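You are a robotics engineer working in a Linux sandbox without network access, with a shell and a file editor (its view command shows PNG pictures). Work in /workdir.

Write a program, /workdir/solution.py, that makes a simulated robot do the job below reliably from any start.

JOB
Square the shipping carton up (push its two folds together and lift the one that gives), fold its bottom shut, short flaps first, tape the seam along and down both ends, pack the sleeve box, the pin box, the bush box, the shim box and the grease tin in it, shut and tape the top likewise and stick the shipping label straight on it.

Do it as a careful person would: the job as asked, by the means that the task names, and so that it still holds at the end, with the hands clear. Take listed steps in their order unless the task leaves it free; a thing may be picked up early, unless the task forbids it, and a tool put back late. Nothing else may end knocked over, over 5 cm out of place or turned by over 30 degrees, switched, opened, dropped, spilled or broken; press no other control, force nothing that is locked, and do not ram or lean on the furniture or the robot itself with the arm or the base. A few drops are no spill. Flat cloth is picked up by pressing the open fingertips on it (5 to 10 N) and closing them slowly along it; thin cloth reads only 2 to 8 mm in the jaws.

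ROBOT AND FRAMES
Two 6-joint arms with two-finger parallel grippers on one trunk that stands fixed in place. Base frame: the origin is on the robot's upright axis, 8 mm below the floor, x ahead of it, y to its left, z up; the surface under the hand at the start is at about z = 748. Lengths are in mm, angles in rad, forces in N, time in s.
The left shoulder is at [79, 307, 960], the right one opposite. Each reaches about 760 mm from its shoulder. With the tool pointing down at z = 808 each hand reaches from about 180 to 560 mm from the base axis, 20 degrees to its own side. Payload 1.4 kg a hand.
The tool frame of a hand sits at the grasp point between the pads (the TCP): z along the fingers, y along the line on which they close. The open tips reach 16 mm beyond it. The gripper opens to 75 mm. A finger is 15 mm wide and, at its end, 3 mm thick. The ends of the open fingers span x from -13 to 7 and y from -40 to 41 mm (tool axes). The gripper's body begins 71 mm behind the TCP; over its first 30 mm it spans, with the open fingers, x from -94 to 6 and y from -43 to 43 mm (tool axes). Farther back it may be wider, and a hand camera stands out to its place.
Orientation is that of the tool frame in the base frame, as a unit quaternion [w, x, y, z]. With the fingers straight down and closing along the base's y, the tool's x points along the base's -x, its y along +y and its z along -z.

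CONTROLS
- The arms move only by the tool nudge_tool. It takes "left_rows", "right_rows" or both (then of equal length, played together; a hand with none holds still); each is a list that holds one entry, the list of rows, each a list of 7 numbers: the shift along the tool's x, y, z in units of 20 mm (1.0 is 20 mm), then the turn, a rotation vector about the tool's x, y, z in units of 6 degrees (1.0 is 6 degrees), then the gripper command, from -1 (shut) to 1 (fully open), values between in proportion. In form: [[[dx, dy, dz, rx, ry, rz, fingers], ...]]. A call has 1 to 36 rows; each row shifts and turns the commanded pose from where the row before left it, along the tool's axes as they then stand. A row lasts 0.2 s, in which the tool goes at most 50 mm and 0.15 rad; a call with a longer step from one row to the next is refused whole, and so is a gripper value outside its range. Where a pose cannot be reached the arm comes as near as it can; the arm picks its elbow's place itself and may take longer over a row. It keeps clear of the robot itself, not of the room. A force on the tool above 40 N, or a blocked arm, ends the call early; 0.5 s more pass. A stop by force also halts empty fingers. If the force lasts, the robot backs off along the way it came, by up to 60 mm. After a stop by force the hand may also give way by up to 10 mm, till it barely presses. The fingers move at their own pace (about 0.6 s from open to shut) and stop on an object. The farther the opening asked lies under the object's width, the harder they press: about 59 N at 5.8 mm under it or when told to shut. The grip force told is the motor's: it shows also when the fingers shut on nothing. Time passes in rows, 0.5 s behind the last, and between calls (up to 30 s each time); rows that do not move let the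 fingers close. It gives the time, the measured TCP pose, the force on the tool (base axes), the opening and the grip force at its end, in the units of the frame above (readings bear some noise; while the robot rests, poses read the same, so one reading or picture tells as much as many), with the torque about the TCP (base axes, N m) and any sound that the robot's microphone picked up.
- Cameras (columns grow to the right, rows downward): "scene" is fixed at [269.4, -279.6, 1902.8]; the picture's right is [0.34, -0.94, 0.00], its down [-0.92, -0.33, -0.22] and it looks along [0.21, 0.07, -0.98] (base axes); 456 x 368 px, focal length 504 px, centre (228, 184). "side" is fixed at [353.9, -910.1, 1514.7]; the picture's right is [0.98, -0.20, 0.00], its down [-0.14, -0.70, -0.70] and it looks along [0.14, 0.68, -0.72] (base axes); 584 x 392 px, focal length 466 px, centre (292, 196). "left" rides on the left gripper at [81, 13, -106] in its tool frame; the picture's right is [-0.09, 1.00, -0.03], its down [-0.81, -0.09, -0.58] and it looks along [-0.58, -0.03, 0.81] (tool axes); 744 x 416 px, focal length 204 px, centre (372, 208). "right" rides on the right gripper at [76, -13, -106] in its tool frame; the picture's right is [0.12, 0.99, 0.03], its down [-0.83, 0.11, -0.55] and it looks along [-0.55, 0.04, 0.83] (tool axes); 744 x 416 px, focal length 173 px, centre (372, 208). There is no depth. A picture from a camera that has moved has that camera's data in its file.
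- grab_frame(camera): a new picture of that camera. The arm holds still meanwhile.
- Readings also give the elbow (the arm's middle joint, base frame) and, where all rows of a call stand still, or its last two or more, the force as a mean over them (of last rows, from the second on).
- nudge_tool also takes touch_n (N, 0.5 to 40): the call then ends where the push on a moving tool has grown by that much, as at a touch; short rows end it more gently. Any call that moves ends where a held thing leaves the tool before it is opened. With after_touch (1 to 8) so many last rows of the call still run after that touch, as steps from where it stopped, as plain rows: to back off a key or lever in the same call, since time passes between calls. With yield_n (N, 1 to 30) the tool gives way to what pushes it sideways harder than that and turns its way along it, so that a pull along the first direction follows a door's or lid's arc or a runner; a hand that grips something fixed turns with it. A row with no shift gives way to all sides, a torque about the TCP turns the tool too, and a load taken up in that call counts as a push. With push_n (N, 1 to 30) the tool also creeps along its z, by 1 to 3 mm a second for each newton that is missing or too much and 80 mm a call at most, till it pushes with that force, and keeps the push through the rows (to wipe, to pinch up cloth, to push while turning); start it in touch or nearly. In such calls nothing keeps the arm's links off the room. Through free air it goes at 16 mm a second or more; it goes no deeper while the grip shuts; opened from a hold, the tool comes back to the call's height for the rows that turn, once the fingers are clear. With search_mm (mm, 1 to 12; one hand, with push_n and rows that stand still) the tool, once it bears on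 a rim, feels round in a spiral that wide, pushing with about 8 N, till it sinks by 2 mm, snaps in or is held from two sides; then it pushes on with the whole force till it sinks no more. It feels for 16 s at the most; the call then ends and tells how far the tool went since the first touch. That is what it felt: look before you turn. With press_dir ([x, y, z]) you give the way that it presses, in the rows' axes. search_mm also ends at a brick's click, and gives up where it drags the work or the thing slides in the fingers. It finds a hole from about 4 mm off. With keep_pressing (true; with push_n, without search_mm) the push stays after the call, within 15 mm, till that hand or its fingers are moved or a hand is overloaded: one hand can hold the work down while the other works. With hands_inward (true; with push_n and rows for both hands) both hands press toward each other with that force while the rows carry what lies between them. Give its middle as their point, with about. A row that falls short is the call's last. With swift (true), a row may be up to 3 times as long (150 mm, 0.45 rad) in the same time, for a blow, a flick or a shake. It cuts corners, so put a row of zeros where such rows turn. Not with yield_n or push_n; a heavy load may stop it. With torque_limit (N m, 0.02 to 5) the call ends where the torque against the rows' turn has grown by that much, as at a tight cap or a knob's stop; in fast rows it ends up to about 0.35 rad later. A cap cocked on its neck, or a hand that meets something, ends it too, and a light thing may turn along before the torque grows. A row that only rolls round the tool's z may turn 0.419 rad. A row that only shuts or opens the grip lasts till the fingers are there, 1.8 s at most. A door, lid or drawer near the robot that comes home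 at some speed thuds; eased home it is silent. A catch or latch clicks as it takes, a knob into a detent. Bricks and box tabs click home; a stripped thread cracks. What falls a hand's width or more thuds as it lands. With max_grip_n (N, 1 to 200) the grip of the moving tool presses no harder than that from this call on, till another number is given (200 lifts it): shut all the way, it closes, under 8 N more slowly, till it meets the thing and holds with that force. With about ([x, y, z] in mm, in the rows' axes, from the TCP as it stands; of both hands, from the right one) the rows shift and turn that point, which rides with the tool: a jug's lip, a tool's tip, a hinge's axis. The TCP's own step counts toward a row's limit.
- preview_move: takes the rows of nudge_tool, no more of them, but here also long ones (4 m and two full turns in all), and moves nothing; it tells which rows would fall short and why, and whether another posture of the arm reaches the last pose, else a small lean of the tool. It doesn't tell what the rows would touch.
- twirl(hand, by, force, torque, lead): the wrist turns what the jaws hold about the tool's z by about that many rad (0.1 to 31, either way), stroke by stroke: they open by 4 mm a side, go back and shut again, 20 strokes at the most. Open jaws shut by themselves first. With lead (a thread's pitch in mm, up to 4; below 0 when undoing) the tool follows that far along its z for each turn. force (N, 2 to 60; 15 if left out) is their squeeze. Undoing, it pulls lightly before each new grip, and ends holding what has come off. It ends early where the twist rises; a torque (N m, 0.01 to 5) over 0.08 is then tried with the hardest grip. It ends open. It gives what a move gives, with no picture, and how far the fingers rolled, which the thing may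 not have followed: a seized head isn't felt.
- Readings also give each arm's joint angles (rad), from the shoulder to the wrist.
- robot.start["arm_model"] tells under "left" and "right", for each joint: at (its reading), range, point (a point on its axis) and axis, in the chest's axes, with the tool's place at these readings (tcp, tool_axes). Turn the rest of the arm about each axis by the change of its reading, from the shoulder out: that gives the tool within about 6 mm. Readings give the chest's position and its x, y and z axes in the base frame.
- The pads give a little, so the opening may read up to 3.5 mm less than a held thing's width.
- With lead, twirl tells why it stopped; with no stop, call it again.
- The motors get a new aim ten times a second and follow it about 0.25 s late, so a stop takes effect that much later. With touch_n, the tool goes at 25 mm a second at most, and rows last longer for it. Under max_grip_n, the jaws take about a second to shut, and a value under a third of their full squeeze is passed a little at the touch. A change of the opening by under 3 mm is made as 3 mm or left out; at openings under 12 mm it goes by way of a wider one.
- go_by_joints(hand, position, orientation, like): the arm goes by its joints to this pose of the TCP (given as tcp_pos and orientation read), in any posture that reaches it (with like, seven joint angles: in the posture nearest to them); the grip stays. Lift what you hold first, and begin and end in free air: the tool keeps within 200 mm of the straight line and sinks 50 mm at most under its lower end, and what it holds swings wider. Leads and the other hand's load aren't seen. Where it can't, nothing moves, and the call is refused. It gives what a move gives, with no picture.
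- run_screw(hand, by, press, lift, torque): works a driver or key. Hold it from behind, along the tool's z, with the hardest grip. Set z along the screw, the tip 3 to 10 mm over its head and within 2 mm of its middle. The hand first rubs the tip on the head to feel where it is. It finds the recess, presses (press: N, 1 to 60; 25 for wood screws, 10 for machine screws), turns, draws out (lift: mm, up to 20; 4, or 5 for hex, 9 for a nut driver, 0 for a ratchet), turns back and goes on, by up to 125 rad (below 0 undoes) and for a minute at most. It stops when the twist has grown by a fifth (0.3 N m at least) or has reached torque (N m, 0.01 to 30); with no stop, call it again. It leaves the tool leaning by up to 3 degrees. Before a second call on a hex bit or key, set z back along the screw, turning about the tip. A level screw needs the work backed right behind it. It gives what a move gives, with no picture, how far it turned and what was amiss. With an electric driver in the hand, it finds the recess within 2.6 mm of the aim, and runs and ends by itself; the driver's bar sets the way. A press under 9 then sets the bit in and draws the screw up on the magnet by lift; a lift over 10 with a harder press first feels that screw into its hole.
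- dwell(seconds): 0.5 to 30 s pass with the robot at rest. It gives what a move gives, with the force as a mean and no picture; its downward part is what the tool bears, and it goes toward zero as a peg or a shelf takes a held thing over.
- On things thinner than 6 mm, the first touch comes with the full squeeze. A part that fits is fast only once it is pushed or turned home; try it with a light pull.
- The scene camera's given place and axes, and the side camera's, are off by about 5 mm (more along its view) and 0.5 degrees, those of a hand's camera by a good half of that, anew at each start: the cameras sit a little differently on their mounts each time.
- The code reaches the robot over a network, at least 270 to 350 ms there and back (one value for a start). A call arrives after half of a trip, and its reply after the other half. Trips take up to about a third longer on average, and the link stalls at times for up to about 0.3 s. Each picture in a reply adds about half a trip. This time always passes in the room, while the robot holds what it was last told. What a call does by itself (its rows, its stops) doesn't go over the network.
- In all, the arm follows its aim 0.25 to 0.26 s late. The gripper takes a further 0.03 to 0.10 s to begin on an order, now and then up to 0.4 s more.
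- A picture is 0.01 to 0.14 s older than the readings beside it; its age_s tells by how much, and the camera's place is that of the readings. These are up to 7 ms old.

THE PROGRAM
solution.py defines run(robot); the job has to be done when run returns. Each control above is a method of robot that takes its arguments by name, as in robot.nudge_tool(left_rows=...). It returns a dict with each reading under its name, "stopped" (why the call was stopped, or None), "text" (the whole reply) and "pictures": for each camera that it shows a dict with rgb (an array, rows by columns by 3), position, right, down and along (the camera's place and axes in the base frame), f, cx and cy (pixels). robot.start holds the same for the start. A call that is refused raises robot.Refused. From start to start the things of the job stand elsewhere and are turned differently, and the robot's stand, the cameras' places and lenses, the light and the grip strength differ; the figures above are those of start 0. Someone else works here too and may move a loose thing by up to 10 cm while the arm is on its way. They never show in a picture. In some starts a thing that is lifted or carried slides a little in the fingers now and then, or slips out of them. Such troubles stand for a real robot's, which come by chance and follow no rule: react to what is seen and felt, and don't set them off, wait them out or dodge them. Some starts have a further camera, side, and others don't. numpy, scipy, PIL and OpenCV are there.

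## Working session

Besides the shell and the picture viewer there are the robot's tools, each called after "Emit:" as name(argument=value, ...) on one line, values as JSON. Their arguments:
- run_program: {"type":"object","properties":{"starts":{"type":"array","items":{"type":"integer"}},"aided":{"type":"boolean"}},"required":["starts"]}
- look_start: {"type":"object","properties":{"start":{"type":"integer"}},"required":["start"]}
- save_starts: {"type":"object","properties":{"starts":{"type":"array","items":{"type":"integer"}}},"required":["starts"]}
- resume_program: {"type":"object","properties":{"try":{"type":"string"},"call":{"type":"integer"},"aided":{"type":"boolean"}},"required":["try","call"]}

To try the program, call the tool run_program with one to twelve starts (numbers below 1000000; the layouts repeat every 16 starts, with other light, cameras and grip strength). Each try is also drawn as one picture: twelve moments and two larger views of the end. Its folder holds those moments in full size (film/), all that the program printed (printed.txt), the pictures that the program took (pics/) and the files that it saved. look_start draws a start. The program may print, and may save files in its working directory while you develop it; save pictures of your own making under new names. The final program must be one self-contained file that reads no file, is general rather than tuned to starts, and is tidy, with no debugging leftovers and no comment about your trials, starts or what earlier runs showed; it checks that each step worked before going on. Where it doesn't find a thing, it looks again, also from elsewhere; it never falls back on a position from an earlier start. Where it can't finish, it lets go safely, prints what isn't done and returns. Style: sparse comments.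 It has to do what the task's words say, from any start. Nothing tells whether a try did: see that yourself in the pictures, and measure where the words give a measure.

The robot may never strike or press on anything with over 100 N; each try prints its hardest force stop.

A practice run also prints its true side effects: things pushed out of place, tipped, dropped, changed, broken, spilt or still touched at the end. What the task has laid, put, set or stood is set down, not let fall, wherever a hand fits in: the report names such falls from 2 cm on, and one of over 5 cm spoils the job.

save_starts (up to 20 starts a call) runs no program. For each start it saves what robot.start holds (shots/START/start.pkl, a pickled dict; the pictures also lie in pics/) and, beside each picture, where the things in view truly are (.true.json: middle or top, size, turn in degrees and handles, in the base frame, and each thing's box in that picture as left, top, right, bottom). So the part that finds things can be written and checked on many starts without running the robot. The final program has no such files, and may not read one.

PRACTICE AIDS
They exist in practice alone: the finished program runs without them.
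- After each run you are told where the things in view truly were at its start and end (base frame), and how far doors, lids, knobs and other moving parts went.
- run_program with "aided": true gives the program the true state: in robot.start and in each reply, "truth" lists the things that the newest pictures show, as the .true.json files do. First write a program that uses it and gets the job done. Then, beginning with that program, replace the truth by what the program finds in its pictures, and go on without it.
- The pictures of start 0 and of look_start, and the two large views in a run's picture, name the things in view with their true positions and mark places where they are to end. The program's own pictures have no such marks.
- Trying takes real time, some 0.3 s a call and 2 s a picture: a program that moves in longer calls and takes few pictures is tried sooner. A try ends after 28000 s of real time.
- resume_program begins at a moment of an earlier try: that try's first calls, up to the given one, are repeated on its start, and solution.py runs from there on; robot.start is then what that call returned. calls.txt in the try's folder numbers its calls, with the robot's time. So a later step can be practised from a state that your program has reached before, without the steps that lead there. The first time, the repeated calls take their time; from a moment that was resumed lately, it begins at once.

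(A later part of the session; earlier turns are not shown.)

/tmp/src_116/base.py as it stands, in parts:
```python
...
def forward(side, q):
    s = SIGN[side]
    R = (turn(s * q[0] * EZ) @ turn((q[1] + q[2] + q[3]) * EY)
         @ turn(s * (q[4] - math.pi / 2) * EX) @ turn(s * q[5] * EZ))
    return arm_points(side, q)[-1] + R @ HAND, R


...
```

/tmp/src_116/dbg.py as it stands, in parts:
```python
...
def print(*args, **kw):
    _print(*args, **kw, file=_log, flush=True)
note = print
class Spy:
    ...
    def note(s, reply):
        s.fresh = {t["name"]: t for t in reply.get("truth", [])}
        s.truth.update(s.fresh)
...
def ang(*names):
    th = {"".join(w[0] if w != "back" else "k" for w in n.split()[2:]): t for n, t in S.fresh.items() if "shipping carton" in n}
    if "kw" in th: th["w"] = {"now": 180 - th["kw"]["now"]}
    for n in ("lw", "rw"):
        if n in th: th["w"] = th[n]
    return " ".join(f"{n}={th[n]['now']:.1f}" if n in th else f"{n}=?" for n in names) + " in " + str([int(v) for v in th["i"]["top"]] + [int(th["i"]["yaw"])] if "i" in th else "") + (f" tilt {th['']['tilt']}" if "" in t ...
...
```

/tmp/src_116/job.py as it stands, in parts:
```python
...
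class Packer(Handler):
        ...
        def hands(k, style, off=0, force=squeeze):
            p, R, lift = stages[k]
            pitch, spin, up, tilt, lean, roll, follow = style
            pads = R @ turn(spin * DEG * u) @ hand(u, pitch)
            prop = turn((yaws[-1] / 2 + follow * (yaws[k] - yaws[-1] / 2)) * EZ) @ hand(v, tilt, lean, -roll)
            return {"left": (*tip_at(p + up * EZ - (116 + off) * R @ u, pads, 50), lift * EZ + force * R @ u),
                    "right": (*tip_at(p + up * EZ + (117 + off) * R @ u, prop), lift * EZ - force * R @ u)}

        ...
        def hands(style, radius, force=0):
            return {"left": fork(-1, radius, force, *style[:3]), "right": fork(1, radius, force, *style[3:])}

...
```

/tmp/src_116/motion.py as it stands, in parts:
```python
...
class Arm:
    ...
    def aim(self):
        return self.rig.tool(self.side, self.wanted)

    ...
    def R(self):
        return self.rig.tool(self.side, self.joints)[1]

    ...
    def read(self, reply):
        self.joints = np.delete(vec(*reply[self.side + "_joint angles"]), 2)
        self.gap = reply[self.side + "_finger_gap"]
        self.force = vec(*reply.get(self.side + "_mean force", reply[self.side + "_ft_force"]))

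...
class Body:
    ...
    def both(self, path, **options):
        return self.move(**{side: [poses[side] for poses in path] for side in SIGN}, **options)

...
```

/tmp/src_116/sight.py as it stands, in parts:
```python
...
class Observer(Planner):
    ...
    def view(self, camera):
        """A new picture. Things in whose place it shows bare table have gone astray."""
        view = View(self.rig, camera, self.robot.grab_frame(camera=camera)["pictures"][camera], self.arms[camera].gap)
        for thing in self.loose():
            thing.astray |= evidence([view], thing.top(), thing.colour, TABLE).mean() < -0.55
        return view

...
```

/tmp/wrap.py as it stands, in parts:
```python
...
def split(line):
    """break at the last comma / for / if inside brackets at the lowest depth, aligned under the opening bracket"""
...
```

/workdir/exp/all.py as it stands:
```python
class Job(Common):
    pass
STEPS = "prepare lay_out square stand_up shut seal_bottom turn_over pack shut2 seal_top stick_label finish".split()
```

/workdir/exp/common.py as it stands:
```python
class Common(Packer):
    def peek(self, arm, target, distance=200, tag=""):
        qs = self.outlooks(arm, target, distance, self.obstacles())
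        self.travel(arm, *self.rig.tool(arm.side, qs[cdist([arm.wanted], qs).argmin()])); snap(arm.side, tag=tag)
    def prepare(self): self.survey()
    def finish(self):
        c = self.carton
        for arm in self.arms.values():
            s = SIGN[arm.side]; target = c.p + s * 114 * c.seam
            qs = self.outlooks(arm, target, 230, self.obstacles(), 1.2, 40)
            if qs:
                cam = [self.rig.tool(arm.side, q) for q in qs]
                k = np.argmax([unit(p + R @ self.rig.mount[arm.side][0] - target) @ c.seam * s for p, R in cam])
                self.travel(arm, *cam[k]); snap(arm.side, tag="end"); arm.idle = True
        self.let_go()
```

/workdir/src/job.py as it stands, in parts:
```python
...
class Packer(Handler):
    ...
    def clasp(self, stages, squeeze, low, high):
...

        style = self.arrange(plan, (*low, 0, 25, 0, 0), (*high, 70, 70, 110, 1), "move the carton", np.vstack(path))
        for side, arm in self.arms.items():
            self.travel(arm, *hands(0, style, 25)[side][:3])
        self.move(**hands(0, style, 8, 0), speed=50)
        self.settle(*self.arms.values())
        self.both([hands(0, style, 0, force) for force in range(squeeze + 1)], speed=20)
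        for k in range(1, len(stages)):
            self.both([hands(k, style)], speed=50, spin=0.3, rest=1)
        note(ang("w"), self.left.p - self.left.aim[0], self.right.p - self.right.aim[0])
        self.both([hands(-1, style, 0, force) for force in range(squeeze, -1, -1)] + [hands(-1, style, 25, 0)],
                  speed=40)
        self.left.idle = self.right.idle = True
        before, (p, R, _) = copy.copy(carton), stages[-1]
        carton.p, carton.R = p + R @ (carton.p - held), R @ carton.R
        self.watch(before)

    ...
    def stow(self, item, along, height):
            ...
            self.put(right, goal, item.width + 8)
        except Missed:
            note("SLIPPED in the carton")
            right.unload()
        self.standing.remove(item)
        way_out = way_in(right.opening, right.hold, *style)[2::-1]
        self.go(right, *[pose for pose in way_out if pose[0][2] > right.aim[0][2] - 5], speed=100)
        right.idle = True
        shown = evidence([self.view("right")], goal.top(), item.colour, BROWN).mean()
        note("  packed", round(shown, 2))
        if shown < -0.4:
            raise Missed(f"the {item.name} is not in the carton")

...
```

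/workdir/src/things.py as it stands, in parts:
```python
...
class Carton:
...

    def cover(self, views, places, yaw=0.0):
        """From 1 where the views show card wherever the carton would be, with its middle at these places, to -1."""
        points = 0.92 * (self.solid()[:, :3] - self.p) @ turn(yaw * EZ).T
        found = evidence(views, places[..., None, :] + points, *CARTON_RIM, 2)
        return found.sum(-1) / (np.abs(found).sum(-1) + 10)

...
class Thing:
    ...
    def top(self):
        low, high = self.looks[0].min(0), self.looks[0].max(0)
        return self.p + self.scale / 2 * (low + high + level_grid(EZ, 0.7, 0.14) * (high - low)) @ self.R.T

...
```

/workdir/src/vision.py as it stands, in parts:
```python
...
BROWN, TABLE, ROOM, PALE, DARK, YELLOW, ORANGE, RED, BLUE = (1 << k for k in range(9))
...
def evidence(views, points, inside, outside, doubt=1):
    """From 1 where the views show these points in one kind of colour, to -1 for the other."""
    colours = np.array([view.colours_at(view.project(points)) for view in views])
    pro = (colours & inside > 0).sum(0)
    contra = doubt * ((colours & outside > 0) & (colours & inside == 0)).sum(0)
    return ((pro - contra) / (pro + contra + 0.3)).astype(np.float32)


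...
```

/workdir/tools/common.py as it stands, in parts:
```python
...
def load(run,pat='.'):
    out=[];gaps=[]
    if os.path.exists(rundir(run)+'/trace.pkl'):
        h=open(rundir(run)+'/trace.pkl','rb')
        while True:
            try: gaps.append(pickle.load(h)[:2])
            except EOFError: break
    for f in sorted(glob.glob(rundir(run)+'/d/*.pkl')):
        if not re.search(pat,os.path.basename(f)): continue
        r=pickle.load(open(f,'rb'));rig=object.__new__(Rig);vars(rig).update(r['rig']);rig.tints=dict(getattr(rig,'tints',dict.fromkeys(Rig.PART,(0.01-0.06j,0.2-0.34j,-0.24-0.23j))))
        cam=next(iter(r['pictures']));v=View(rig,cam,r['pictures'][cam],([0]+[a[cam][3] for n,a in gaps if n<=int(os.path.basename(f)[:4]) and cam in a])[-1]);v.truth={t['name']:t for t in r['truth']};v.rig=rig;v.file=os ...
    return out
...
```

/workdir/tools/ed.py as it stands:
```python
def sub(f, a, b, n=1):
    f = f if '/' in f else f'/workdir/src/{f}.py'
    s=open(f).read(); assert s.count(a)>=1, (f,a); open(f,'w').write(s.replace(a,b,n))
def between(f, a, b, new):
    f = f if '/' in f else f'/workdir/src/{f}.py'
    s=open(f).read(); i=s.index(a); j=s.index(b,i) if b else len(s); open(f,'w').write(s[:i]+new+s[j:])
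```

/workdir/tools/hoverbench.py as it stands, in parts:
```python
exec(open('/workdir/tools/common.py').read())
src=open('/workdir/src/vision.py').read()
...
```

```bash
cd /workdir && cat src/motion.py
```

```text
TIP = vec(2, 0, 15.5)
FINGER_EDGE = TIP, EY
NO_PUSH = np.zeros(3)
MOST_STRAIN = 0.37


class Arm:
    """One arm's wanted pose, and the command that gets the soft joints there against friction and load."""

    idle, edge, load = False, FINGER_EDGE, None

    def __init__(self, side, rig, reply):
        self.side, self.rig = side, rig
        self.read(reply)
        self.opening = self.gap
        self.unload()
        self.relax()

    @property
    def aim(self):
        return self.rig.tool(self.side, self.wanted)

    @property
    def p(self):
        return self.rig.tool(self.side, self.joints)[0]

    @property
    def R(self):
        return self.rig.tool(self.side, self.joints)[1]

    @property
    def tip(self):
        return self.p + self.R @ self.edge[0]

    def read(self, reply):
        self.joints = np.delete(vec(*reply[self.side + "_joint angles"]), 2)
        self.gap = reply[self.side + "_finger_gap"]
        self.force = vec(*reply.get(self.side + "_mean force", reply[self.side + "_ft_force"]))

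    def unload(self):
        self.load, self.burden, self.carried = None, (0.0, np.zeros(3)), np.zeros((0, 4))

    def relax(self):
        self.push = np.zeros(3)
        self.wanted = self.command = self.joints
        self.lead = np.zeros(6)

    def friction(self):
        load = np.abs(gravity(self.side, self.wanted))
        return (vec(5, 4, 4, 7, 7, 9) + vec(0, 1.9, 1.7, 5, 22, 0) * load) / 1000

    def step(self, p, R, opening, push):
        q = self.rig.posture(self.side, p, R)
        band = np.maximum(self.friction(), np.abs(self.lead) - 0.3 * np.abs(q - self.wanted))
        self.lead = np.clip(self.lead + 5 * (q - self.wanted), -band, band)
        ahead = WRIST_DELAY * (q - self.wanted)
        self.wanted, self.opening, self.push, self.idle = q, opening, push, False
        strain = self.strain(q, R, push)
        strain /= max(1, np.abs(strain).max() / MOST_STRAIN)
        return np.r_[np.clip(q + ahead + self.lead + strain, *(LIMITS + (0.02, -0.02)).T), opening]

    def strain(self, q, R, push):
        weight, centre = self.burden
        wrench = np.r_[push + weight * EZ, cross(R @ centre, weight * EZ) + cross(R @ self.edge[0], push)]
        return wrench @ jacobian(self.side, q) / 1000 * (1 / STIFFNESS + GEAR_GIVE)

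    def relief(self):
        """The share of the load's weight that the arm does not bear."""
        strain = self.strain(self.wanted, self.aim[1], NO_PUSH)
        return (self.joints - self.wanted) @ strain / (strain @ strain)

    def correct(self):
        miss = self.wanted - self.joints
        lead = np.where(miss * self.lead > 0, self.lead + miss, 0.7 * np.sign(miss) * self.friction())
        lead = np.sign(miss) * np.clip(np.abs(lead), 0.7 * self.friction(), 3 * self.friction() + 0.01)
        self.lead = np.where(np.abs(miss) > vec(2, 2, 2, 4, 4, 10) / 1000, lead, self.lead)

    def row(self, order):
        (p, R), (p2, R2) = forward(self.side, self.command), forward(self.side, order)
        return [*(R.T @ (p2 - p) / 20).tolist(), *(turn_of(R.T @ R2) / (6 * DEG)).tolist(),
                float(np.clip(order[6] / 37.5 - 1, -1, 1))]


class Body:
    def __init__(self, robot):
        self.robot, self.last, self.heard = robot, robot.start, []
        self.rig = Rig(robot.start)
        self.arms = {side: Arm(side, self.rig, robot.start) for side in SIGN}
        self.left, self.right = self.arms["left"], self.arms["right"]

    def play(self, tracks, **options):
        """Plays equally long lists of (position, rotation, opening, push); gives the reason of a stop."""
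        arms = [self.arms[side] for side in tracks]
        rows = []
        for steps in zip(*tracks.values()):
            orders = [arm.step(*step) for arm, step in zip(arms, steps)]
            whole = np.array([arm.row(order) for arm, order in zip(arms, orders)])
            size = np.linalg.norm(whole[:, :6].reshape(-1, 2, 3), axis=2) / (2.35, 1.35)
            for remaining in range(1 + int(size.max()), 0, -1):
                rows.append([])
                for arm, order in zip(arms, orders):
                    part = np.r_[arm.command + (order[:6] - arm.command) / remaining, order[6]]
                    rows[-1].append(arm.row(part))
                    arm.command = part[:6]
        for first in range(0, len(rows), 36):
            batch = zip(*rows[first:first + 36])
            self.last = self.robot.nudge_tool(**{side + "_rows": [list(own)] for side, own in zip(tracks, batch)},
                                              **options)
            self.heard += re.findall(r"\b(?:rip|snap)\b", self.last["text"])
            for arm in self.arms.values():
                arm.read(self.last)
            stop = self.last["stopped"] or "out of reach" * ("out of reach" in self.last["text"])
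            if stop:
                self.anchor()
            for arm in self.arms.values():
                if arm.load and arm.gap < arm.load.width - 9:
                    raise Missed(f"the {arm.load.name} has slipped out of the fingers")
            if stop:
                return stop

    def anchor(self):
        """Makes the commands known again: they drift over many rows, and are lost where a call is cut short."""
        for arm in self.arms.values():
            arm.relax()
            p, R = forward(arm.side, arm.command)
            quaternion = np.roll(Rotation.from_matrix(R).as_quat(), 1)
            with contextlib.suppress(self.robot.Refused):
                arm.read(self.robot.go_by_joints(hand=arm.side, position=p.tolist(), orientation=quaternion.tolist(),
                                                 like=np.insert(arm.command, 2, 0).tolist()))

    def move(self, speed=150, spin=0.6, rest=0, **request):
        """Goes straight through the waypoints given as left= and right=; see at()."""
        paths = {side: request.pop(side) for side in SIGN if side in request}
        paths = {side: [path] if isinstance(path, tuple) else path for side, path in paths.items()}
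        tracks = {side: [] for side in paths}
        here = {side: (*self.arms[side].aim, self.arms[side].opening, self.arms[side].push) for side in paths}
        for k in range(max(map(len, paths.values()))):
            goal = {side: [old if new is None else new
                           for old, new in zip(here[side], at(*path[min(k, len(path) - 1)]))]
                    for side, path in paths.items()}
            twist = {side: turn_of(here[side][1].T @ goal[side][1]) for side in paths}
            seconds = max(max(np.linalg.norm(goal[s][0] - here[s][0]) / speed, np.linalg.norm(twist[s]) / spin,
                              np.linalg.norm(goal[s][3] - here[s][3]) / 20) for s in paths)
            count = max(1, math.ceil(seconds / 0.2 - 1e-6))
            for side in paths:
                (p, R, _, push), (p2, _, opening, push2) = here[side], goal[side]
                tracks[side] += [(p + t * (p2 - p), R @ turn(t * twist[side]), opening, push + t * (push2 - push))
                                 for t in np.arange(1, count + 1) / count]
            here = goal
        return self.play({side: track + track[-1:] * rest for side, track in tracks.items()}, **request)

    def go(self, arm, *path, **options):
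        return self.move(**{arm.side: list(path)}, **options)

    def both(self, path, **options):
        return self.move(**{side: [poses[side] for poses in path] for side in SIGN}, **options)

    def grip(self, arm, opening, **options):
        return self.go(arm, at(opening=opening), **options)

    def release(self, arm, opening):
        """Opens the fingers once the arm is slack, so that it does not spring."""
        for _ in range(2):
            if np.linalg.norm(arm.p - arm.aim[0]) > 7:
                self.go(arm, at(arm.p, arm.R), speed=60, rest=1)
        self.grip(arm, opening, max_grip_n=200)

    def settle(self, *arms, within=1.5, tries=4):
        for _ in range(tries):
            arms = [arm for arm in arms if np.linalg.norm(arm.p - arm.aim[0]) > within]
            if not arms:
                break
            for arm in arms:
                arm.correct()
            self.move(rest=1, **{arm.side: at() for arm in arms})

    def swing(self, **paths):
        """Goes through free air by these waypoints, with evenly turning joints."""
        tracks = {}
        for side, path in paths.items():
            q, opening, track = self.arms[side].wanted, self.arms[side].opening, []
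            for point in [path] if isinstance(path, tuple) else path:
                p, R, new, _ = at(*point)
                opening = opening if new is None else new
                change = self.rig.posture(side, p, R) - q
                twists = np.array([jacobian(side, q + t * change) @ change for t in (0, 0.5, 1)])
                count = 1 + int((np.linalg.norm(twists.reshape(3, 2, 3), axis=2) / (44, 0.13)).max())
                track += [(*self.rig.tool(side, q + t * change), opening, np.zeros(3))
                          for t in np.arange(1, count + 1) / count]
                q = q + change
            tracks[side] = track
        count = max(map(len, tracks.values())) + 2
        return self.play({side: track + track[-1:] * (count - len(track)) for side, track in tracks.items()})


def at(p=None, R=None, opening=None, push=None):
    """A waypoint: pose, opening (mm) and the force (N) to exert there. What is left out stays as it is."""
    return p, R, opening, push


def hand(ahead, tilt=0.0, lean=0.0, roll=0.0):
    """The tool pointing down, rolled, leant to the left and then tilted toward the level direction ahead (degrees)."""
    slanted = frame(EZ, ahead) @ turn(-tilt * DEG * EY) @ turn(lean * DEG * EX)
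    return slanted @ turn(math.pi * EY) @ turn(roll * DEG * EZ)


def tip_at(point, R, opening=0, tip=TIP):
    return point - R @ tip, R, opening


def shifted(pose, shift):
    return (pose[0] + shift, *pose[1:])


def level(heading):
    return vec(math.cos(heading * DEG), math.sin(heading * DEG), 0)
```

```bash
cd /workdir && cat > /tmp/sl.py <<'E'
exec(open('/workdir/tools/common.py').read())
out=[]
for f in sorted(glob.glob('/workdir/runs/*/log.txt')):
    if int(f.split('/')[3][:3])<86: continue
    L=open(f).read().split('\n');d=os.path.dirname(f)
    ns=[(int(L[k-1].split()[1]),l.split()[2]) for k,l in enumerate(L) if 'slipped out' in l and L[k-1].startswith('STOP')]
    if not ns or not os.path.exists(d+'/trace.pkl'): continue
    tr={}
    with open(d+'/trace.pkl','rb') as h:
        while True:
            try: t=pickle.load(h);tr[t[0]]=t
            except EOFError: break
    for n,nm in ns:
        if n not in tr or n-1 not in tr: continue
        side=max(tr[n][1],key=lambda s:tr[n-1][1][s][3]-tr[n][1][s][3])
        p=forward(side,tr[n][1][side][0])[0];p0=forward(side,tr[n-1][1][side][0])[0]
        out.append(f"{d.split('/')[-1].replace('_start',':')} {nm} {p0[2]-745:.0f}>{p[2]-745:.0f} d{np.linalg.norm((p-p0)[:2]):.0f}")
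print(' | '.join(out))
E
python3 /tmp/sl.py
```

```text
086:32 tape 38>153 d15 | 090:35 shim 75>193 d89 | 091:36 sleeve 41>192 d21 | 091:36 grease 44>133 d19 | 091:39 tape 37>171 d15 | 096:48 sleeve 43>196 d25 | 096:48 pin 56>151 d9 | 097:46 bush 22>56 d9 | 099:73 grease 28>58 d1 | 099:75 pin 50>236 d104 | 099:75 pin 48>188 d15 | 100:69 bush 62>161 d47 | 100:84 grease 47>53 d1 | 100:87 tape 35>141 d23 | 102:109 tape 45>168 d61 | 102:97 tape 63>340 d343 | 104:104 sleeve 20>60 d8 | 104:5003 pin 47>144 d12 | 104:5007 sleeve 39>143 d10 | 104:5007 tape 15>83 d18 | 104:97 bush 26>57 d1 | 104:97 tape 58>178 d18 | 104:97 shim 29>54 d2 | 104:97 shim 29>56 d0 | 104:97 tape 43>153 d31 | 107:213 grease 60>115 d75
```

```bash
cd /workdir && python3 - <<'E'
exec(open('/workdir/tools/ed.py').read())
sub('things','''    def cover(self, views''','''    def reveals(self, view, points):
        """Which points inside show through the open top, even where its flaps lean in."""
        mouth = points + (view.p - points) * (self.p[2] + 120 - points[..., 2:]) / (view.p - points)[..., 2:]
        return (np.abs((mouth - self.p) @ self.R[:, ::2]) < (75, 50)).all(-1)

    def cover(self, views''')
sub('job','''        shown = evidence([self.view("right")], goal.top(), item.colour, BROWN).mean()
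        note("  packed", round(shown, 2))
        if shown < -0.4:
''','''        view, top = self.view("right"), goal.top()
        shown = evidence([view], top, item.colour, BROWN)[carton.reveals(view, top)]
        note("  packed", len(shown), round(shown.sum()))
        if shown.sum() < -0.5 * len(shown) - 5:
''')
sub('job','''            self.both([hands(k, style)], speed=50, spin=0.3, rest=1)
''','''            self.both([hands(k, style)], speed=50, spin=0.3, rest=1)
            if len(stages) > 5: note("  roll", k, ang("ltf", "rtf", "ftf", "ktf"), self.left.p - self.left.aim[0], self.right.p - self.right.aim[0])
''')
E
./build.py exp/all.py
```

```text
(no output)
```

Emit:
run_program(starts=[233,235,236,237], aided=true)

```text
start 233: the program ran to its end; ended at 1834 s after 850 calls; force stops 0; side effects: none; picture: runs/118_start233/film.png
truly, at the start (base frame, mm): shipping carton middle [510.0, -198.0, 742.0], turned -76.0 degrees; sleeve box middle [391.0, 7.0, 754.0], turned 149.0 degrees; shipping carton inside top [470.0, -209.0, 819.0], turned -76.0 degrees; pin box middle [339.0, 101.0, 754.0], turned -10.0 degrees; bush box middle [364.0, 198.0, 756.0], turned 12.0 degrees; shim box middle [470.0, 105.0, 753.0], turned -93.0 degrees; grease tin middle [489.0, -14.0, 756.0], turned -78.0 degrees; shipping label middle [579.0, 40.0, 816.0], turned -74.0 degrees; shipping carton left bottom flap middle [422.0, -184.0, 749.0], turned to 0.0 degrees (shut 90.0, open 0.0); shipping carton front bottom flap middle [427.0, -219.0, 742.0], turned to 0.0 degrees (shut 90.0, open 0.0); shipping carton back bottom flap middle [463.0, -365.0, 751.0], turned to 0.0 degrees (shut 90.0, open 0.0); shipping carton left wall middle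 [502.0, -164.0, 749.0], turned to 2.0 degrees (shut 90.0, open 0.0); shipping carton right bottom flap middle [475.0, -398.0, 745.0], turned to -0.0 degrees (shut 90.0, open 0.0); label feeder middle [604.0, 47.0, 778.0], turned -74.0 degrees; shipping carton back wall middle [547.0, -344.0, 751.0], turned to 178.0 degrees (shut 90.0, open 0.0); shipping carton left top flap middle [582.0, -144.0, 749.0], turned to 0.0 degrees (shut 90.0, open 0.0)
truly, at the end (base frame, mm): shipping carton middle [517.0, -155.0, 790.0], turned -50.0 degrees; sleeve box middle [430.0, -181.0, 761.0], turned -50.0 degrees; shipping carton inside top [459.0, -204.0, 748.0], turned -50.0 degrees; pin box middle [492.0, -242.0, 761.0], turned -49.0 degrees; bush box middle [419.0, -170.0, 791.0], turned -49.0 degrees; shim box middle [500.0, -251.0, 788.0], turned 131.0 degrees; grease tin middle [462.0, -212.0, 790.0], turned -71.0 degrees; shipping label middle [490.0, -187.0, 840.0], turned -139.0 degrees; shipping carton back top flap middle [430.0, -231.0, 838.0], turned to 90.1 degrees (shut 90.0, open 0.0); shipping carton back wall middle [401.0, -256.0, 790.0], turned to 90.8 degrees (shut 90.0, open 0.0); shipping carton right top flap middle [507.0, -262.0, 835.0], turned to 90.0 degrees (shut 90.0, open 0.0); shipping carton left top flap middle [412.0, -149.0, 835.0], turned to 90.0 degrees (shut 90.0, open 0.0); shipping carton back bottom flap middle [430.0, -231.0, 742.0], turned to 90.0 degrees (shut 90.0, open 0.0); shipping carton front top flap middle [488.0, -179.0, 838.0], turned to 90.3 degrees (shut 90.0, open 0.0); shipping carton right bottom flap middle [507.0, -262.0, 746.0], turned to 89.7 degrees (shut 90.0, open 0.0); red tape gun middle [556.0, -529.0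, 769.0], turned 39.0 degrees
truly, parts that move: shipping carton left bottom flap turns from 90 (shut) to 0 (open) degrees: 0 at the start, 0 to 153.1 on the way, 89.7 at the end; shipping carton front bottom flap turns from 90 (shut) to 0 (open) degrees: 0 at the start, -1.6 to 90.4 on the way, 90 at the end; shipping carton back bottom flap turns from 90 (shut) to 0 (open) degrees: 0 at the start, -2.1 to 90.4 on the way, 90 at the end; shipping carton left wall turns from 90 (shut) to 0 (open) degrees: 2 at the start, 2 to 135 on the way, 89.2 at the end; shipping carton right bottom flap turns from 90 (shut) to 0 (open) degrees: -0 at the start, -3.1 to 153.5 on the way, 89.7 at the end; shipping carton back wall turns from 90 (shut) to 0 (open) degrees: 178 at the start, 45 to 178 on the way, 90.8 at the end; shipping carton left top flap turns from 90 (shut) to 0 (open) degrees: 0 at the start, 0 to 104.4 on the way, 90 at the end; shipping carton back top flap turns from 90 (shut) to 0 (open) degrees: 0 at the start, -5.7 to 90.3 on the way, 90.1 at the end

start 235: the program ran to its end; ended at 1541 s after 676 calls; force stops 0; side effects: none; picture: runs/118_start235/film.png
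truly, at the start (base frame, mm): shipping carton middle [452.0, -324.0, 736.0], turned -99.0 degrees; sleeve box middle [344.0, -115.0, 748.0], turned -22.0 degrees; shipping carton inside top [411.0, -317.0, 813.0], turned -99.0 degrees; pin box middle [356.0, -5.0, 748.0], turned -13.0 degrees; bush box middle [387.0, 83.0, 750.0], turned 176.0 degrees; shim box middle [513.0, 121.0, 747.0], turned 78.0 degrees; grease tin middle [465.0, -124.0, 750.0], turned -170.0 degrees; shipping label middle [613.0, -49.0, 809.0], turned -95.0 degrees; shipping carton front bottom flap middle [367.0, -310.0, 736.0], turned to 0.0 degrees (shut 90.0, open 0.0); shipping carton left bottom flap middle [377.0, -276.0, 743.0], turned to 0.0 degrees (shut 90.0, open 0.0); shipping carton back bottom flap middle [343.0, -457.0, 745.0], turned to 0.0 degrees (shut 90.0, open 0.0); shipping carton left wall middle [458.0, -289.0, 743.0], turned to 2.0 degrees (shut 90.0, open 0.0); shipping carton back wall middle [428.0, -472.0, 745.0], turned to 178.0 degrees (shut 90.0, open 0.0); shipping carton left top flap middle [539.0, -303.0, 743.0], turned to 0.0 degrees (shut 90.0, open 0.0); shipping carton front top flap middle [538.0, -338.0, 736.0], turned to 0.0 degrees (shut 90.0, open 0.0); shipping carton back top flap middle [513.0, -486.0, 745.0], turned to 0.0 degrees (shut 90.0, open 0.0)
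truly, at the end (base frame, mm): shipping carton middle [513.0, -175.0, 784.0], turned -83.0 degrees; sleeve box middle [431.0, -145.0, 755.0], turned 96.0 degrees; shipping carton inside top [437.0, -184.0, 742.0], turned -83.0 degrees; pin box middle [441.0, -236.0, 755.0], turned 97.0 degrees; bush box middle [427.0, -124.0, 785.0], turned 96.0 degrees; shim box middle [439.0, -245.0, 782.0], turned -83.0 degrees; grease tin middle [434.0, -187.0, 784.0], turned 113.0 degrees; shipping label middle [613.0, -49.0, 809.0], turned -95.0 degrees; shipping carton left top flap middle [430.0, -110.0, 845.0], turned to 64.8 degrees (shut 90.0, open 0.0); shipping carton back top flap middle [362.0, -198.0, 871.0], turned to 0.8 degrees (shut 90.0, open 0.0); shipping carton right top flap middle [445.0, -265.0, 847.0], turned to 60.2 degrees (shut 90.0, open 0.0); shipping carton left wall middle [424.0, -76.0, 784.0], turned to 87.6 degrees (shut 90.0, open 0.0); shipping carton front top flap middle [513.0, -175.0, 871.0], turned to 0.0 degrees (shut 90.0, open 0.0); shipping carton back wall middle [361.0, -199.0, 784.0], turned to 92.4 degrees (shut 90.0, open 0.0); shipping carton left bottom flap middle [430.0, -113.0, 740.0], turned to 89.7 degrees (shut 90.0, open 0.0); shipping carton right wall middle [450.0, -298.0, 784.0], turned to 87.6 degrees (shut 90.0, open 0.0)
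truly, parts that move: shipping carton front bottom flap turns from 90 (shut) to 0 (open) degrees: 0 at the start, 0 to 90.4 on the way, 90 at the end; shipping carton left bottom flap turns from 90 (shut) to 0 (open) degrees: 0 at the start, -0.3 to 150.8 on the way, 89.7 at the end; shipping carton back bottom flap turns from 90 (shut) to 0 (open) degrees: 0 at the start, -0.7 to 90.4 on the way, 90 at the end; shipping carton left wall turns from 90 (shut) to 0 (open) degrees: 2 at the start, 2 to 135 on the way, 87.6 at the end; shipping carton back wall turns from 90 (shut) to 0 (open) degrees: 178 at the start, 45 to 178 on the way, 92.4 at the end; shipping carton left top flap turns from 90 (shut) to 0 (open) degrees: 0 at the start, -1.3 to 110.5 on the way, 64.8 at the end; shipping carton front top flap turns from 90 (shut) to 0 (open) degrees: 0 at the start, -0.1 to 4.2 on the way, 0 at the end; shipping carton back top flap turns from 90 (shut) to 0 (open) degrees: 0 at the start, 0 to 1.6 on the way, 0.8 at the end

start 236: the program ran to its end; ended at 1404 s after 649 calls; force stops 1, the hardest at 58 N; side effects: order carton left top is still touched; order carton right top is still touched; picture: runs/118_start236/film.png
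truly, at the start (base frame, mm): shipping carton middle [515.0, -272.0, 741.0], turned -108.0 degrees; sleeve box middle [403.0, -51.0, 754.0], turned -31.0 degrees; shipping carton inside top [475.0, -259.0, 818.0], turned -108.0 degrees; pin box middle [361.0, 77.0, 754.0], turned 43.0 degrees; bush box middle [452.0, 43.0, 757.0], turned -81.0 degrees; shim box middle [524.0, 59.0, 753.0], turned 9.0 degrees; grease tin middle [633.0, -161.0, 754.0], turned 27.0 degrees; shipping label middle [605.0, -46.0, 815.0], turned -94.0 degrees; shipping carton front bottom flap middle [433.0, -245.0, 741.0], turned to 0.0 degrees (shut 90.0, open 0.0); shipping carton left bottom flap middle [447.0, -213.0, 748.0], turned to 0.0 degrees (shut 90.0, open 0.0); shipping carton back bottom flap middle [386.0, -388.0, 750.0], turned to 0.0 degrees (shut 90.0, open 0.0); shipping carton left wall middle [526.0, -239.0, 748.0], turned to 2.0 degrees (shut 90.0, open 0.0); shipping carton right bottom flap middle [379.0, -422.0, 744.0], turned to -0.0 degrees (shut 90.0, open 0.0); shipping carton back wall middle [468.0, -414.0, 750.0], turned to 178.0 degrees (shut 90.0, open 0.0); shipping carton left top flap middle [604.0, -264.0, 748.0], turned to 0.0 degrees (shut 90.0, open 0.0); shipping carton front top flap middle [597.0, -299.0, 741.0], turned to 0.0 degrees (shut 90.0, open 0.0)
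truly, at the end (base frame, mm): shipping carton middle [505.0, -164.0, 789.0], turned -84.0 degrees; sleeve box middle [424.0, -137.0, 761.0], turned 97.0 degrees; shipping carton inside top [428.0, -172.0, 747.0], turned -84.0 degrees; pin box middle [436.0, -230.0, 761.0], turned -83.0 degrees; bush box middle [423.0, -117.0, 793.0], turned -82.0 degrees; shim box middle [442.0, -244.0, 808.0], turned 92.0 degrees; grease tin middle [429.0, -181.0, 791.0], turned -121.0 degrees; shipping label middle [606.0, -45.0, 815.0], turned -94.0 degrees; shipping carton right top flap middle [435.0, -250.0, 843.0], turned to 75.5 degrees (shut 90.0, open 0.0); shipping carton left top flap middle [422.0, -100.0, 824.0], turned to 105.5 degrees (shut 90.0, open 0.0); shipping carton left wall middle [417.0, -64.0, 789.0], turned to 87.5 degrees (shut 90.0, open 0.0); shipping carton right wall middle [440.0, -286.0, 789.0], turned to 87.5 degrees (shut 90.0, open 0.0); shipping carton back top flap middle [353.0, -186.0, 876.0], turned to 0.4 degrees (shut 90.0, open 0.0); shipping carton left bottom flap middle [423.0, -102.0, 745.0], turned to 89.7 degrees (shut 90.0, open 0.0); shipping carton front top flap middle [505.0, -164.0, 876.0], turned to 0.0 degrees (shut 90.0, open 0.0); shipping carton back wall middle [353.0, -186.0, 789.0], turned to 92.5 degrees (shut 90.0, open 0.0)
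truly, parts that move: shipping carton front bottom flap turns from 90 (shut) to 0 (open) degrees: 0 at the start, 0 to 90.3 on the way, 90 at the end; shipping carton left bottom flap turns from 90 (shut) to 0 (open) degrees: 0 at the start, 0 to 150.8 on the way, 89.7 at the end; shipping carton back bottom flap turns from 90 (shut) to 0 (open) degrees: 0 at the start, -1.3 to 90.3 on the way, 90 at the end; shipping carton left wall turns from 90 (shut) to 0 (open) degrees: 2 at the start, 2 to 135 on the way, 87.5 at the end; shipping carton right bottom flap turns from 90 (shut) to 0 (open) degrees: -0 at the start, -1.4 to 151.7 on the way, 89.7 at the end; shipping carton back wall turns from 90 (shut) to 0 (open) degrees: 178 at the start, 45 to 178 on the way, 92.5 at the end; shipping carton left top flap turns from 90 (shut) to 0 (open) degrees: 0 at the start, -25.1 to 106.7 on the way, 105.5 at the end; shipping carton front top flap turns from 90 (shut) to 0 (open) degrees: 0 at the start, -0.3 to 4.4 on the way, 0 at the end
solution.py:51: RuntimeWarning: invalid value encountered in divide
  return np.asarray(v, float) / np.linalg.norm(v)

start 237: the program ran to its end; ended at 1706 s after 735 calls; force stops 0; side effects: none; picture: runs/118_start237/film.png
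truly, at the start (base frame, mm): shipping carton middle [320.0, -278.0, 733.0], turned -86.0 degrees; sleeve box middle [295.0, 148.0, 745.0], turned 82.0 degrees; shipping carton inside top [278.0, -281.0, 810.0], turned -86.0 degrees; pin box middle [274.0, -9.0, 745.0], turned -126.0 degrees; bush box middle [305.0, -85.0, 747.0], turned -161.0 degrees; shim box middle [399.0, 52.0, 744.0], turned 124.0 degrees; grease tin middle [394.0, 139.0, 745.0], turned -50.0 degrees; shipping label middle [522.0, -1.0, 807.0], turned -99.0 degrees; shipping carton left wall middle [318.0, -243.0, 740.0], turned to 2.0 degrees (shut 90.0, open 0.0); shipping carton left bottom flap middle [236.0, -249.0, 740.0], turned to 0.0 degrees (shut 90.0, open 0.0); shipping carton front bottom flap middle [234.0, -284.0, 733.0], turned to 0.0 degrees (shut 90.0, open 0.0); shipping carton left top flap middle [400.0, -237.0, 740.0], turned to 0.0 degrees (shut 90.0, open 0.0); shipping carton front top flap middle [407.0, -272.0, 733.0], turned to 0.0 degrees (shut 90.0, open 0.0); shipping carton back wall middle [331.0, -428.0, 742.0], turned to 178.0 degrees (shut 90.0, open 0.0); shipping carton back bottom flap middle [244.0, -434.0, 742.0], turned to 0.0 degrees (shut 90.0, open 0.0); shipping carton back top flap middle [417.0, -422.0, 742.0], turned to 0.0 degrees (shut 90.0, open 0.0)
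truly, at the end (base frame, mm): shipping carton middle [527.0, -161.0, 781.0], turned -51.0 degrees; sleeve box middle [439.0, -177.0, 752.0], turned 127.0 degrees; shipping carton inside top [467.0, -209.0, 739.0], turned -51.0 degrees; pin box middle [496.0, -246.0, 752.0], turned -52.0 degrees; bush box middle [426.0, -161.0, 781.0], turned -52.0 degrees; shipping label middle [494.0, -189.0, 831.0], turned -141.0 degrees; shipping carton back top flap middle [439.0, -236.0, 829.0], turned to 90.2 degrees (shut 90.0, open 0.0); shipping carton back wall middle [409.0, -260.0, 781.0], turned to 91.0 degrees (shut 90.0, open 0.0); shipping carton right top flap middle [514.0, -268.0, 826.0], turned to 90.0 degrees (shut 90.0, open 0.0); shipping carton left top flap middle [422.0, -153.0, 826.0], turned to 90.0 degrees (shut 90.0, open 0.0); shipping carton right wall middle [538.0, -297.0, 781.0], turned to 89.0 degrees (shut 90.0, open 0.0); shipping carton back bottom flap middle [439.0, -236.0, 733.0], turned to 90.0 degrees (shut 90.0, open 0.0); shipping carton front top flap middle [497.0, -185.0, 829.0], turned to 90.3 degrees (shut 90.0, open 0.0); shipping carton right bottom flap middle [514.0, -268.0, 737.0], turned to 89.7 degrees (shut 90.0, open 0.0); shipping carton left wall middle [397.0, -123.0, 781.0], turned to 89.0 degrees (shut 90.0, open 0.0); shipping carton left bottom flap middle [422.0, -153.0, 737.0], turned to 89.7 degrees (shut 90.0, open 0.0)
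truly, parts that move: shipping carton left wall turns from 90 (shut) to 0 (open) degrees: 2 at the start, 2 to 92.2 on the way, 89 at the end; shipping carton left bottom flap turns from 90 (shut) to 0 (open) degrees: 0 at the start, -0.9 to 155.6 on the way, 89.7 at the end; shipping carton front bottom flap turns from 90 (shut) to 0 (open) degrees: 0 at the start, -2.9 to 90.4 on the way, 90 at the end; shipping carton left top flap turns from 90 (shut) to 0 (open) degrees: 0 at the start, 0 to 111.3 on the way, 90 at the end; shipping carton front top flap turns from 90 (shut) to 0 (open) degrees: 0 at the start, -1.2 to 90.3 on the way, 90.3 at the end; shipping carton back wall turns from 90 (shut) to 0 (open) degrees: 178 at the start, 45 to 178 on the way, 91 at the end; shipping carton back bottom flap turns from 90 (shut) to 0 (open) degrees: 0 at the start, -2.5 to 90.4 on the way, 90 at the end; shipping carton back top flap turns from 90 (shut) to 0 (open) degrees: 0 at the start, 0 to 90.3 on the way, 90.2 at the end
```

```bash
cd /workdir && for s in 235 236; do echo "#### $s"; sed -n '/== turn_over/,$p' runs/118_start$s/log.txt | cut -c1-170 | tail -n $([ $s = 235 ] && echo 32 || echo 75); done
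```

```text
#### 235
  seat [ 0.7 -0.6 -0.2] 0.86
  put [-2.2 -0.2  0.1]
  packed 81 51
watch [ 411.8 -185.3  790.4] [-0.2  2.1] 0.2 88.2 [ 1. -7.  0. -1.] [0.79, 0.77] w=87.6 in [426, -181, 742, -71] tilt 90
== pack call 602 t 1349 
fold the flaps [ 0.   3.6 32.  60.  13.6 24.2 70.9] 0.91 
  12 [ 8.4 14.9] [4.4 3.8] [4.5 0.7] ltf=15.3 rtf=15.4 ftf=0.0 ktf=0.8 in [426, -181, 742, -71] tilt 90
  22 [22.7 24.3] [4.4 3.7] [1.7 1.2] ltf=29.4 rtf=24.9 ftf=0.0 ktf=0.8 in [426, -181, 742, -71] tilt 90
  38 [40.8 39.5] [4.2 3.6] [5.3 1.9] ltf=45.7 rtf=38.3 ftf=0.0 ktf=0.8 in [426, -181, 742, -71] tilt 90
  58 [60.3 57.2] [4.  3.6] [7.7 3.6] ltf=63.2 rtf=54.4 ftf=0.0 ktf=0.8 in [426, -181, 742, -71] tilt 90
  79 [84.  79.9] [3.5 3.5] [9.  4.5] ltf=88.0 rtf=75.9 ftf=0.0 ktf=0.8 in [426, -181, 742, -71] tilt 90
  102 [110.6 105.6] [2.7 3.2] [-5.1  5.8] ltf=110.5 rtf=103.6 ftf=0.0 ktf=0.8 in [426, -181, 742, -71] tilt 90
watch [ 410.9 -185.   790.3] [-0.9  0.3] -0.1 87.6 [-1. 33.  1. 60.] [0.76, 0.73, 0.62, 0.67, 0.73] w=87.6 in [426, -181, 742, -71] tilt 90
move the carton [75.   0.  27.  55.2 42.6 24.5  0.3] 0.66 
w=87.6 in [437, -184, 742, -83] tilt 90 [-0.3  0.3  1.1] [ 0.4 -0.9 -2.3]
watch [ 423.5 -189.3  790.3] [ 3.5 -4.3] 0.5 87.6 [-1. 33.  1. 60.] [0.77, 0.64, 0.66] w=87.6 in [437, -184, 742, -83] tilt 90
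fold the flaps [ 0.  -5.  31.7 95.3 11.5 25.7 83.6] 0.91 
  12 [24.8 28.9] [3.  2.6] [-5.   1.1] ltf=64.5 rtf=60.1 ftf=0.0 ktf=0.8 in [437, -184, 742, -83] tilt 90
  39 [48.2 52. ] [2.1 1.6] [ 1.  -1.5] ltf=64.5 rtf=60.1 ftf=0.0 ktf=0.8 in [437, -184, 742, -83] tilt 90
  67 [73.4 72. ] [1.6 1.6] [ 3.2 -1.3] ltf=77.5 rtf=68.2 ftf=0.0 ktf=0.8 in [437, -184, 742, -83] tilt 90
  95 [99.8 97.3] [1.6 1.6] [ 5.4 -0.7] ltf=102.9 rtf=95.2 ftf=0.0 ktf=0.8 in [437, -184, 742, -83] tilt 90
  102 [103.7 103.5] [1.6 1.6] [1.2 1.1] ltf=105.0 rtf=101.7 ftf=0.0 ktf=0.8 in [437, -184, 742, -83] tilt 90
watch [ 421.7 -186.9  790.3] [-1.8  2.4] 0.1 87.7 [ 1. 34.  1. 61.] [0.77, 0.69, 0.72, 0.65, 0.72] w=87.6 in [437, -184, 742, -83] tilt 90
fold the flaps [ 0.  -1.3 31.3 97.6 11.2 26.4 81.3] 0.93 
  12 [22.9 29.6] [3.1 2.5] [-4.7  0.7] ltf=64.6 rtf=60.1 ftf=0.0 ktf=0.8 in [437, -184, 742, -83] tilt 90
  37 [46.8 49.9] [2.2 1.6] [ 1.5 -1.7] ltf=64.6 rtf=60.1 ftf=0.0 ktf=0.8 in [437, -184, 742, -83] tilt 90
  65 [70.9 69.9] [1.7 1.6] [ 1.6 -0.8] ltf=73.6 rtf=66.8 ftf=0.0 ktf=0.8 in [437, -184, 742, -83] tilt 90
  93 [99.1 94.5] [1.6 1.6] [4.  0.1] ltf=101.1 rtf=92.1 ftf=0.0 ktf=0.8 in [437, -184, 742, -83] tilt 90
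  102 [104.2 103.5] [1.6 1.6] [1.1 2.1] ltf=106.5 rtf=100.9 ftf=0.0 ktf=0.8 in [437, -184, 742, -83] tilt 90
watch [ 421.6 -187.1  790.3] [-0.1 -0.2] -0.0 87.5 [ 1. 35.  1. 60.] [0.81, 0.78, 0.79, 0.68, 0.78] w=87.6 in [437, -184, 742, -83] tilt 90
FAIL shut2 ['shut:2034', 'attempts:1605'] Failure('the flaps do not stay folded')
== fail call 676 t 1540 
#### 236
  put [1.4 0.4 3.7]
  packed 81 49
pack the grease tin [-0.5 -0.  -0.  -0.4 12.4] 0.74 
move the grease tin [   0.9   36.3    0.1  -20.9 -184.9  -98.7   62.5] 0.86 
  hover 0.94 [-3.   1.9  0. ]
  down [-0.5 -0.7 -0.7]
  took 1.1 [-3.   0.1 -2.6] [ 4.4  6.3 12.3] tilt 0
  seat [ 2.8  2.4 -0.2] 0.74
  put [ 0.4 -1.6 -0. ]
take the grease tin [64.6] 0.91 
  hover 0.94 [1.7 1.1 0. ]
  down [-0.9 -0.1 -2.5]
  took 1.1 [-1.3 -1.6 -2.8] [-4.8  3.8 10.6] tilt 1
  seat [ 1.1  0.8 -0. ] 0.7
  put [ 0.4  0.3 -0.8]
  packed 81 52
pack the bush box [ 8.  -0.5 -0.4  8.7  9.8] 0.73 
move the bush box [  36.5  150.7    0.  -139.4  -88.9  -39.7   17.4] 0.88 
  hover 0.92 [-2.6  1.3  0. ]
  down [-1.9 -1.2 -1.5]
  took 0.4 [-7.5  2.5 -9.3] [-6.6 -5.7 12.4] tilt 2
  seat [3.4 2.1 0.1] 0.19
  put [-1.6  0.9 -0.7]
take the bush box [16.1] 0.96 
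  hover 0.41 [1.7 1.2 0. ]
  down [-2.6 -1.7 -2.4]
  took 0.2 [-1.7 -3.4 -7.1] [-1.5 -5.5 11. ] tilt 1
  seat [ 32.4 -35.2  -1.1] 0.56
  put [-1.5 -5.6 -3.6]
  packed 0 0
pack the shim box [30.  -0.2 -0.9  7.   9.9] 0.49 0.49 6r ball[88, -14, -120]@[370, -113, 867] | 0.55 0 value | 0.87 1 value
take the shim box [0.] 1.0 
  hover 0.84 [-3.6 -0.3  0. ]
  down [-3.6 -2.6 -6.2]
  took 1.1 [-1.8 -0.5 -3.1] [13.9  5.9 13.1] tilt 0
  seat [6.3 4.6 0.5] 0.76
  put [0.3 0.5 8.9]
  packed 81 33
watch [ 398.2 -162.   793.3] [-15.2  23.4] -2.3 87.2 [ -1.  -2.  -0. -12.] [0.68, 0.66] w=87.4 in [406, -153, 747, -70] tilt 90
== pack call 582 t 1250 
fold the flaps [ 0.   2.8 31.5 60.  10.6 25.6 72. ] 0.9 
  12 [13.1 16.8] [4.  3.7] [-1.8  1.1] ltf=16.1 rtf=14.8 ftf=0.0 ktf=1.3 in [406, -153, 747, -70] tilt 90
  27 [27.4 28.2] [4.  3.6] [2.4 0.8] ltf=29.3 rtf=26.1 ftf=0.0 ktf=1.3 in [406, -153, 747, -70] tilt 90
  44 [44.4 45.7] [3.9 3.4] [3.6 1.6] ltf=44.0 rtf=41.9 ftf=0.0 ktf=1.2 in [406, -153, 747, -70] tilt 90
  64 [58.  65.4] [4.4 3.3] [5.  2.4] ltf=54.5 rtf=60.3 ftf=0.0 ktf=0.7 in [406, -153, 747, -70] tilt 90
  81 [63.2 76.3] [6.  3.6] [9.4 3.6] ltf=56.2 rtf=70.3 ftf=0.0 ktf=0.5 in [406, -153, 747, -70] tilt 90
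  89 [66.6 79.4] [8.  4.5] [12.4  4.8] ltf=57.4 rtf=72.5 ftf=0.0 ktf=0.5 in [406, -153, 747, -70] tilt 90
  93 [69.7 80.3] [8.2 5.6] [13.9  6.5] ltf=58.7 rtf=72.9 ftf=0.0 ktf=0.4 in [406, -153, 747, -70] tilt 90
  97 [75.8 82.6] [8.2 7. ] [15.1  8.3] ltf=59.7 rtf=74.1 ftf=0.0 ktf=0.4 in [406, -153, 747, -70] tilt 90
  102 [78.6 84.6] [8.2 8.2] [16.5  9.1] ltf=60.4 rtf=75.1 ftf=0.0 ktf=0.4 in [406, -153, 747, -70] tilt 90
  102 [79.3 84.9] [8.2 8.2] [16.   8.6] ltf=61.0 rtf=75.4 ftf=0.0 ktf=0.4 in [406, -153, 747, -70] tilt 90
  102 [79.3 84.5] [8.2 8.2] [16.   7.7] ltf=61.5 rtf=75.5 ftf=0.0 ktf=0.4 in [406, -153, 747, -70] tilt 90
  102 [80.2 84. ] [8.2 8.2] [15.8  7.6] ltf=61.9 rtf=75.5 ftf=0.0 ktf=0.4 in [406, -153, 747, -70] tilt 90
  102 [80.2 84.1] [8.2 8.2] [15.8  6.8] ltf=62.2 rtf=75.7 ftf=0.0 ktf=0.4 in [406, -153, 747, -70] tilt 90
watch [ 397.3 -161.9  793.3] [-0.9  0.1] -0.2 87.1 [-1. 50.  0. 38.] [0.84, 0.81, 0.72, 0.79, 0.78] w=87.4 in [406, -153, 747, -70] tilt 90
move the carton [75.   0.  27.  55.2 42.6 24.5  0.3] 0.6 0.60 0l ball[88, -14, -120]@[378, 81, 772] | 0.60 1l ball[88, -14, -120]@[337, 86, 772] | 0.60 2l ball[88, -14, -
w=87.4 in [428, -172, 747, -84] tilt 90 [0.1 2.1 1.5] [-5.3  7.2 -1.7]
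watch [ 415.8 -181.8  793.3] [-4.2  3.2] -0.6 87.8 [-1. 50.  0. 38.] [0.71, 0.67, 0.67] w=87.5 in [428, -172, 747, -84] tilt 90
fold the flaps [ 0.  -4.2 31.7 95.3 12.2 25.7 84.5] 0.91 
  12 [25.5 29.9] [2.9 2.5] [-5.   0.2] ltf=35.7 rtf=44.0 ftf=0.0 ktf=0.4 in [428, -172, 747, -84] tilt 90
  39 [46.3 48.4] [2.3 1.7] [-3.3 -1.4] ltf=45.0 rtf=46.9 ftf=0.0 ktf=0.4 in [428, -172, 747, -84] tilt 90
  65 [58.6 67.9] [2.8 1.6] [-2.2 -1.3] ltf=55.2 rtf=62.9 ftf=0.0 ktf=0.4 in [428, -172, 747, -84] tilt 90
  81 [61.3 77.7] [4.6 2. ] [ 2.5 -0.1] ltf=57.0 rtf=73.3 ftf=0.0 ktf=0.4 in [428, -172, 747, -84] tilt 90
  87 [63.9 79.7] [6.7 2.6] [5.1 0.4] ltf=58.1 rtf=74.8 ftf=0.0 ktf=0.4 in [428, -172, 747, -84] tilt 90
  90 [65.7 80.2] [8.2 3.5] [6.3 1.2] ltf=59.1 rtf=75.5 ftf=0.0 ktf=0.4 in [428, -172, 747, -84] tilt 90
  93 [67.8 81.9] [8.2 4.5] [7. 2.] ltf=60.4 rtf=75.9 ftf=0.0 ktf=0.4 in [428, -172, 747, -84] tilt 90
  95 [68.7 82.2] [8.2 5.7] [7.7 2.7] ltf=61.2 rtf=76.2 ftf=0.0 ktf=0.4 in [428, -172, 747, -84] tilt 90
  97 [70.  83.7] [8.2 6.9] [7.8 3.2] ltf=62.4 rtf=76.9 ftf=0.0 ktf=0.4 in [428, -172, 747, -84] tilt 90
  98 [72.  84.4] [8.2 8.1] [7.8 4.4] ltf=63.7 rtf=77.4 ftf=0.0 ktf=0.4 in [428, -172, 747, -84] tilt 90
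  100 [73.6 85.8] [8.2 8.2] [8.4 4.9] ltf=64.8 rtf=77.6 ftf=0.0 ktf=0.4 in [428, -172, 747, -84] tilt 90
  102 [74.9 87.1] [8.2 8.2] [8.2 6.7] ltf=66.4 rtf=79.3 ftf=0.0 ktf=0.4 in [428, -172, 747, -84] tilt 90
STOP 646 stopped in row 1 (left hand): the force on the tool passed its limit at 58 N (the readings are from after the 
  102 [nan nan] [nan nan] [-20.1  -1.3] ltf=105.6 rtf=75.5 ftf=0.0 ktf=0.4 in [428, -172, 747, -84] tilt 90
FAIL shut2 ['shut:2034', 'attempts:1602', 'folded:2027', 'fold_short_flaps:2010', 'crease:1969', 'move:557'] ValueError('cannot convert float NaN to integer')
== fail call 649 t 1397 
```

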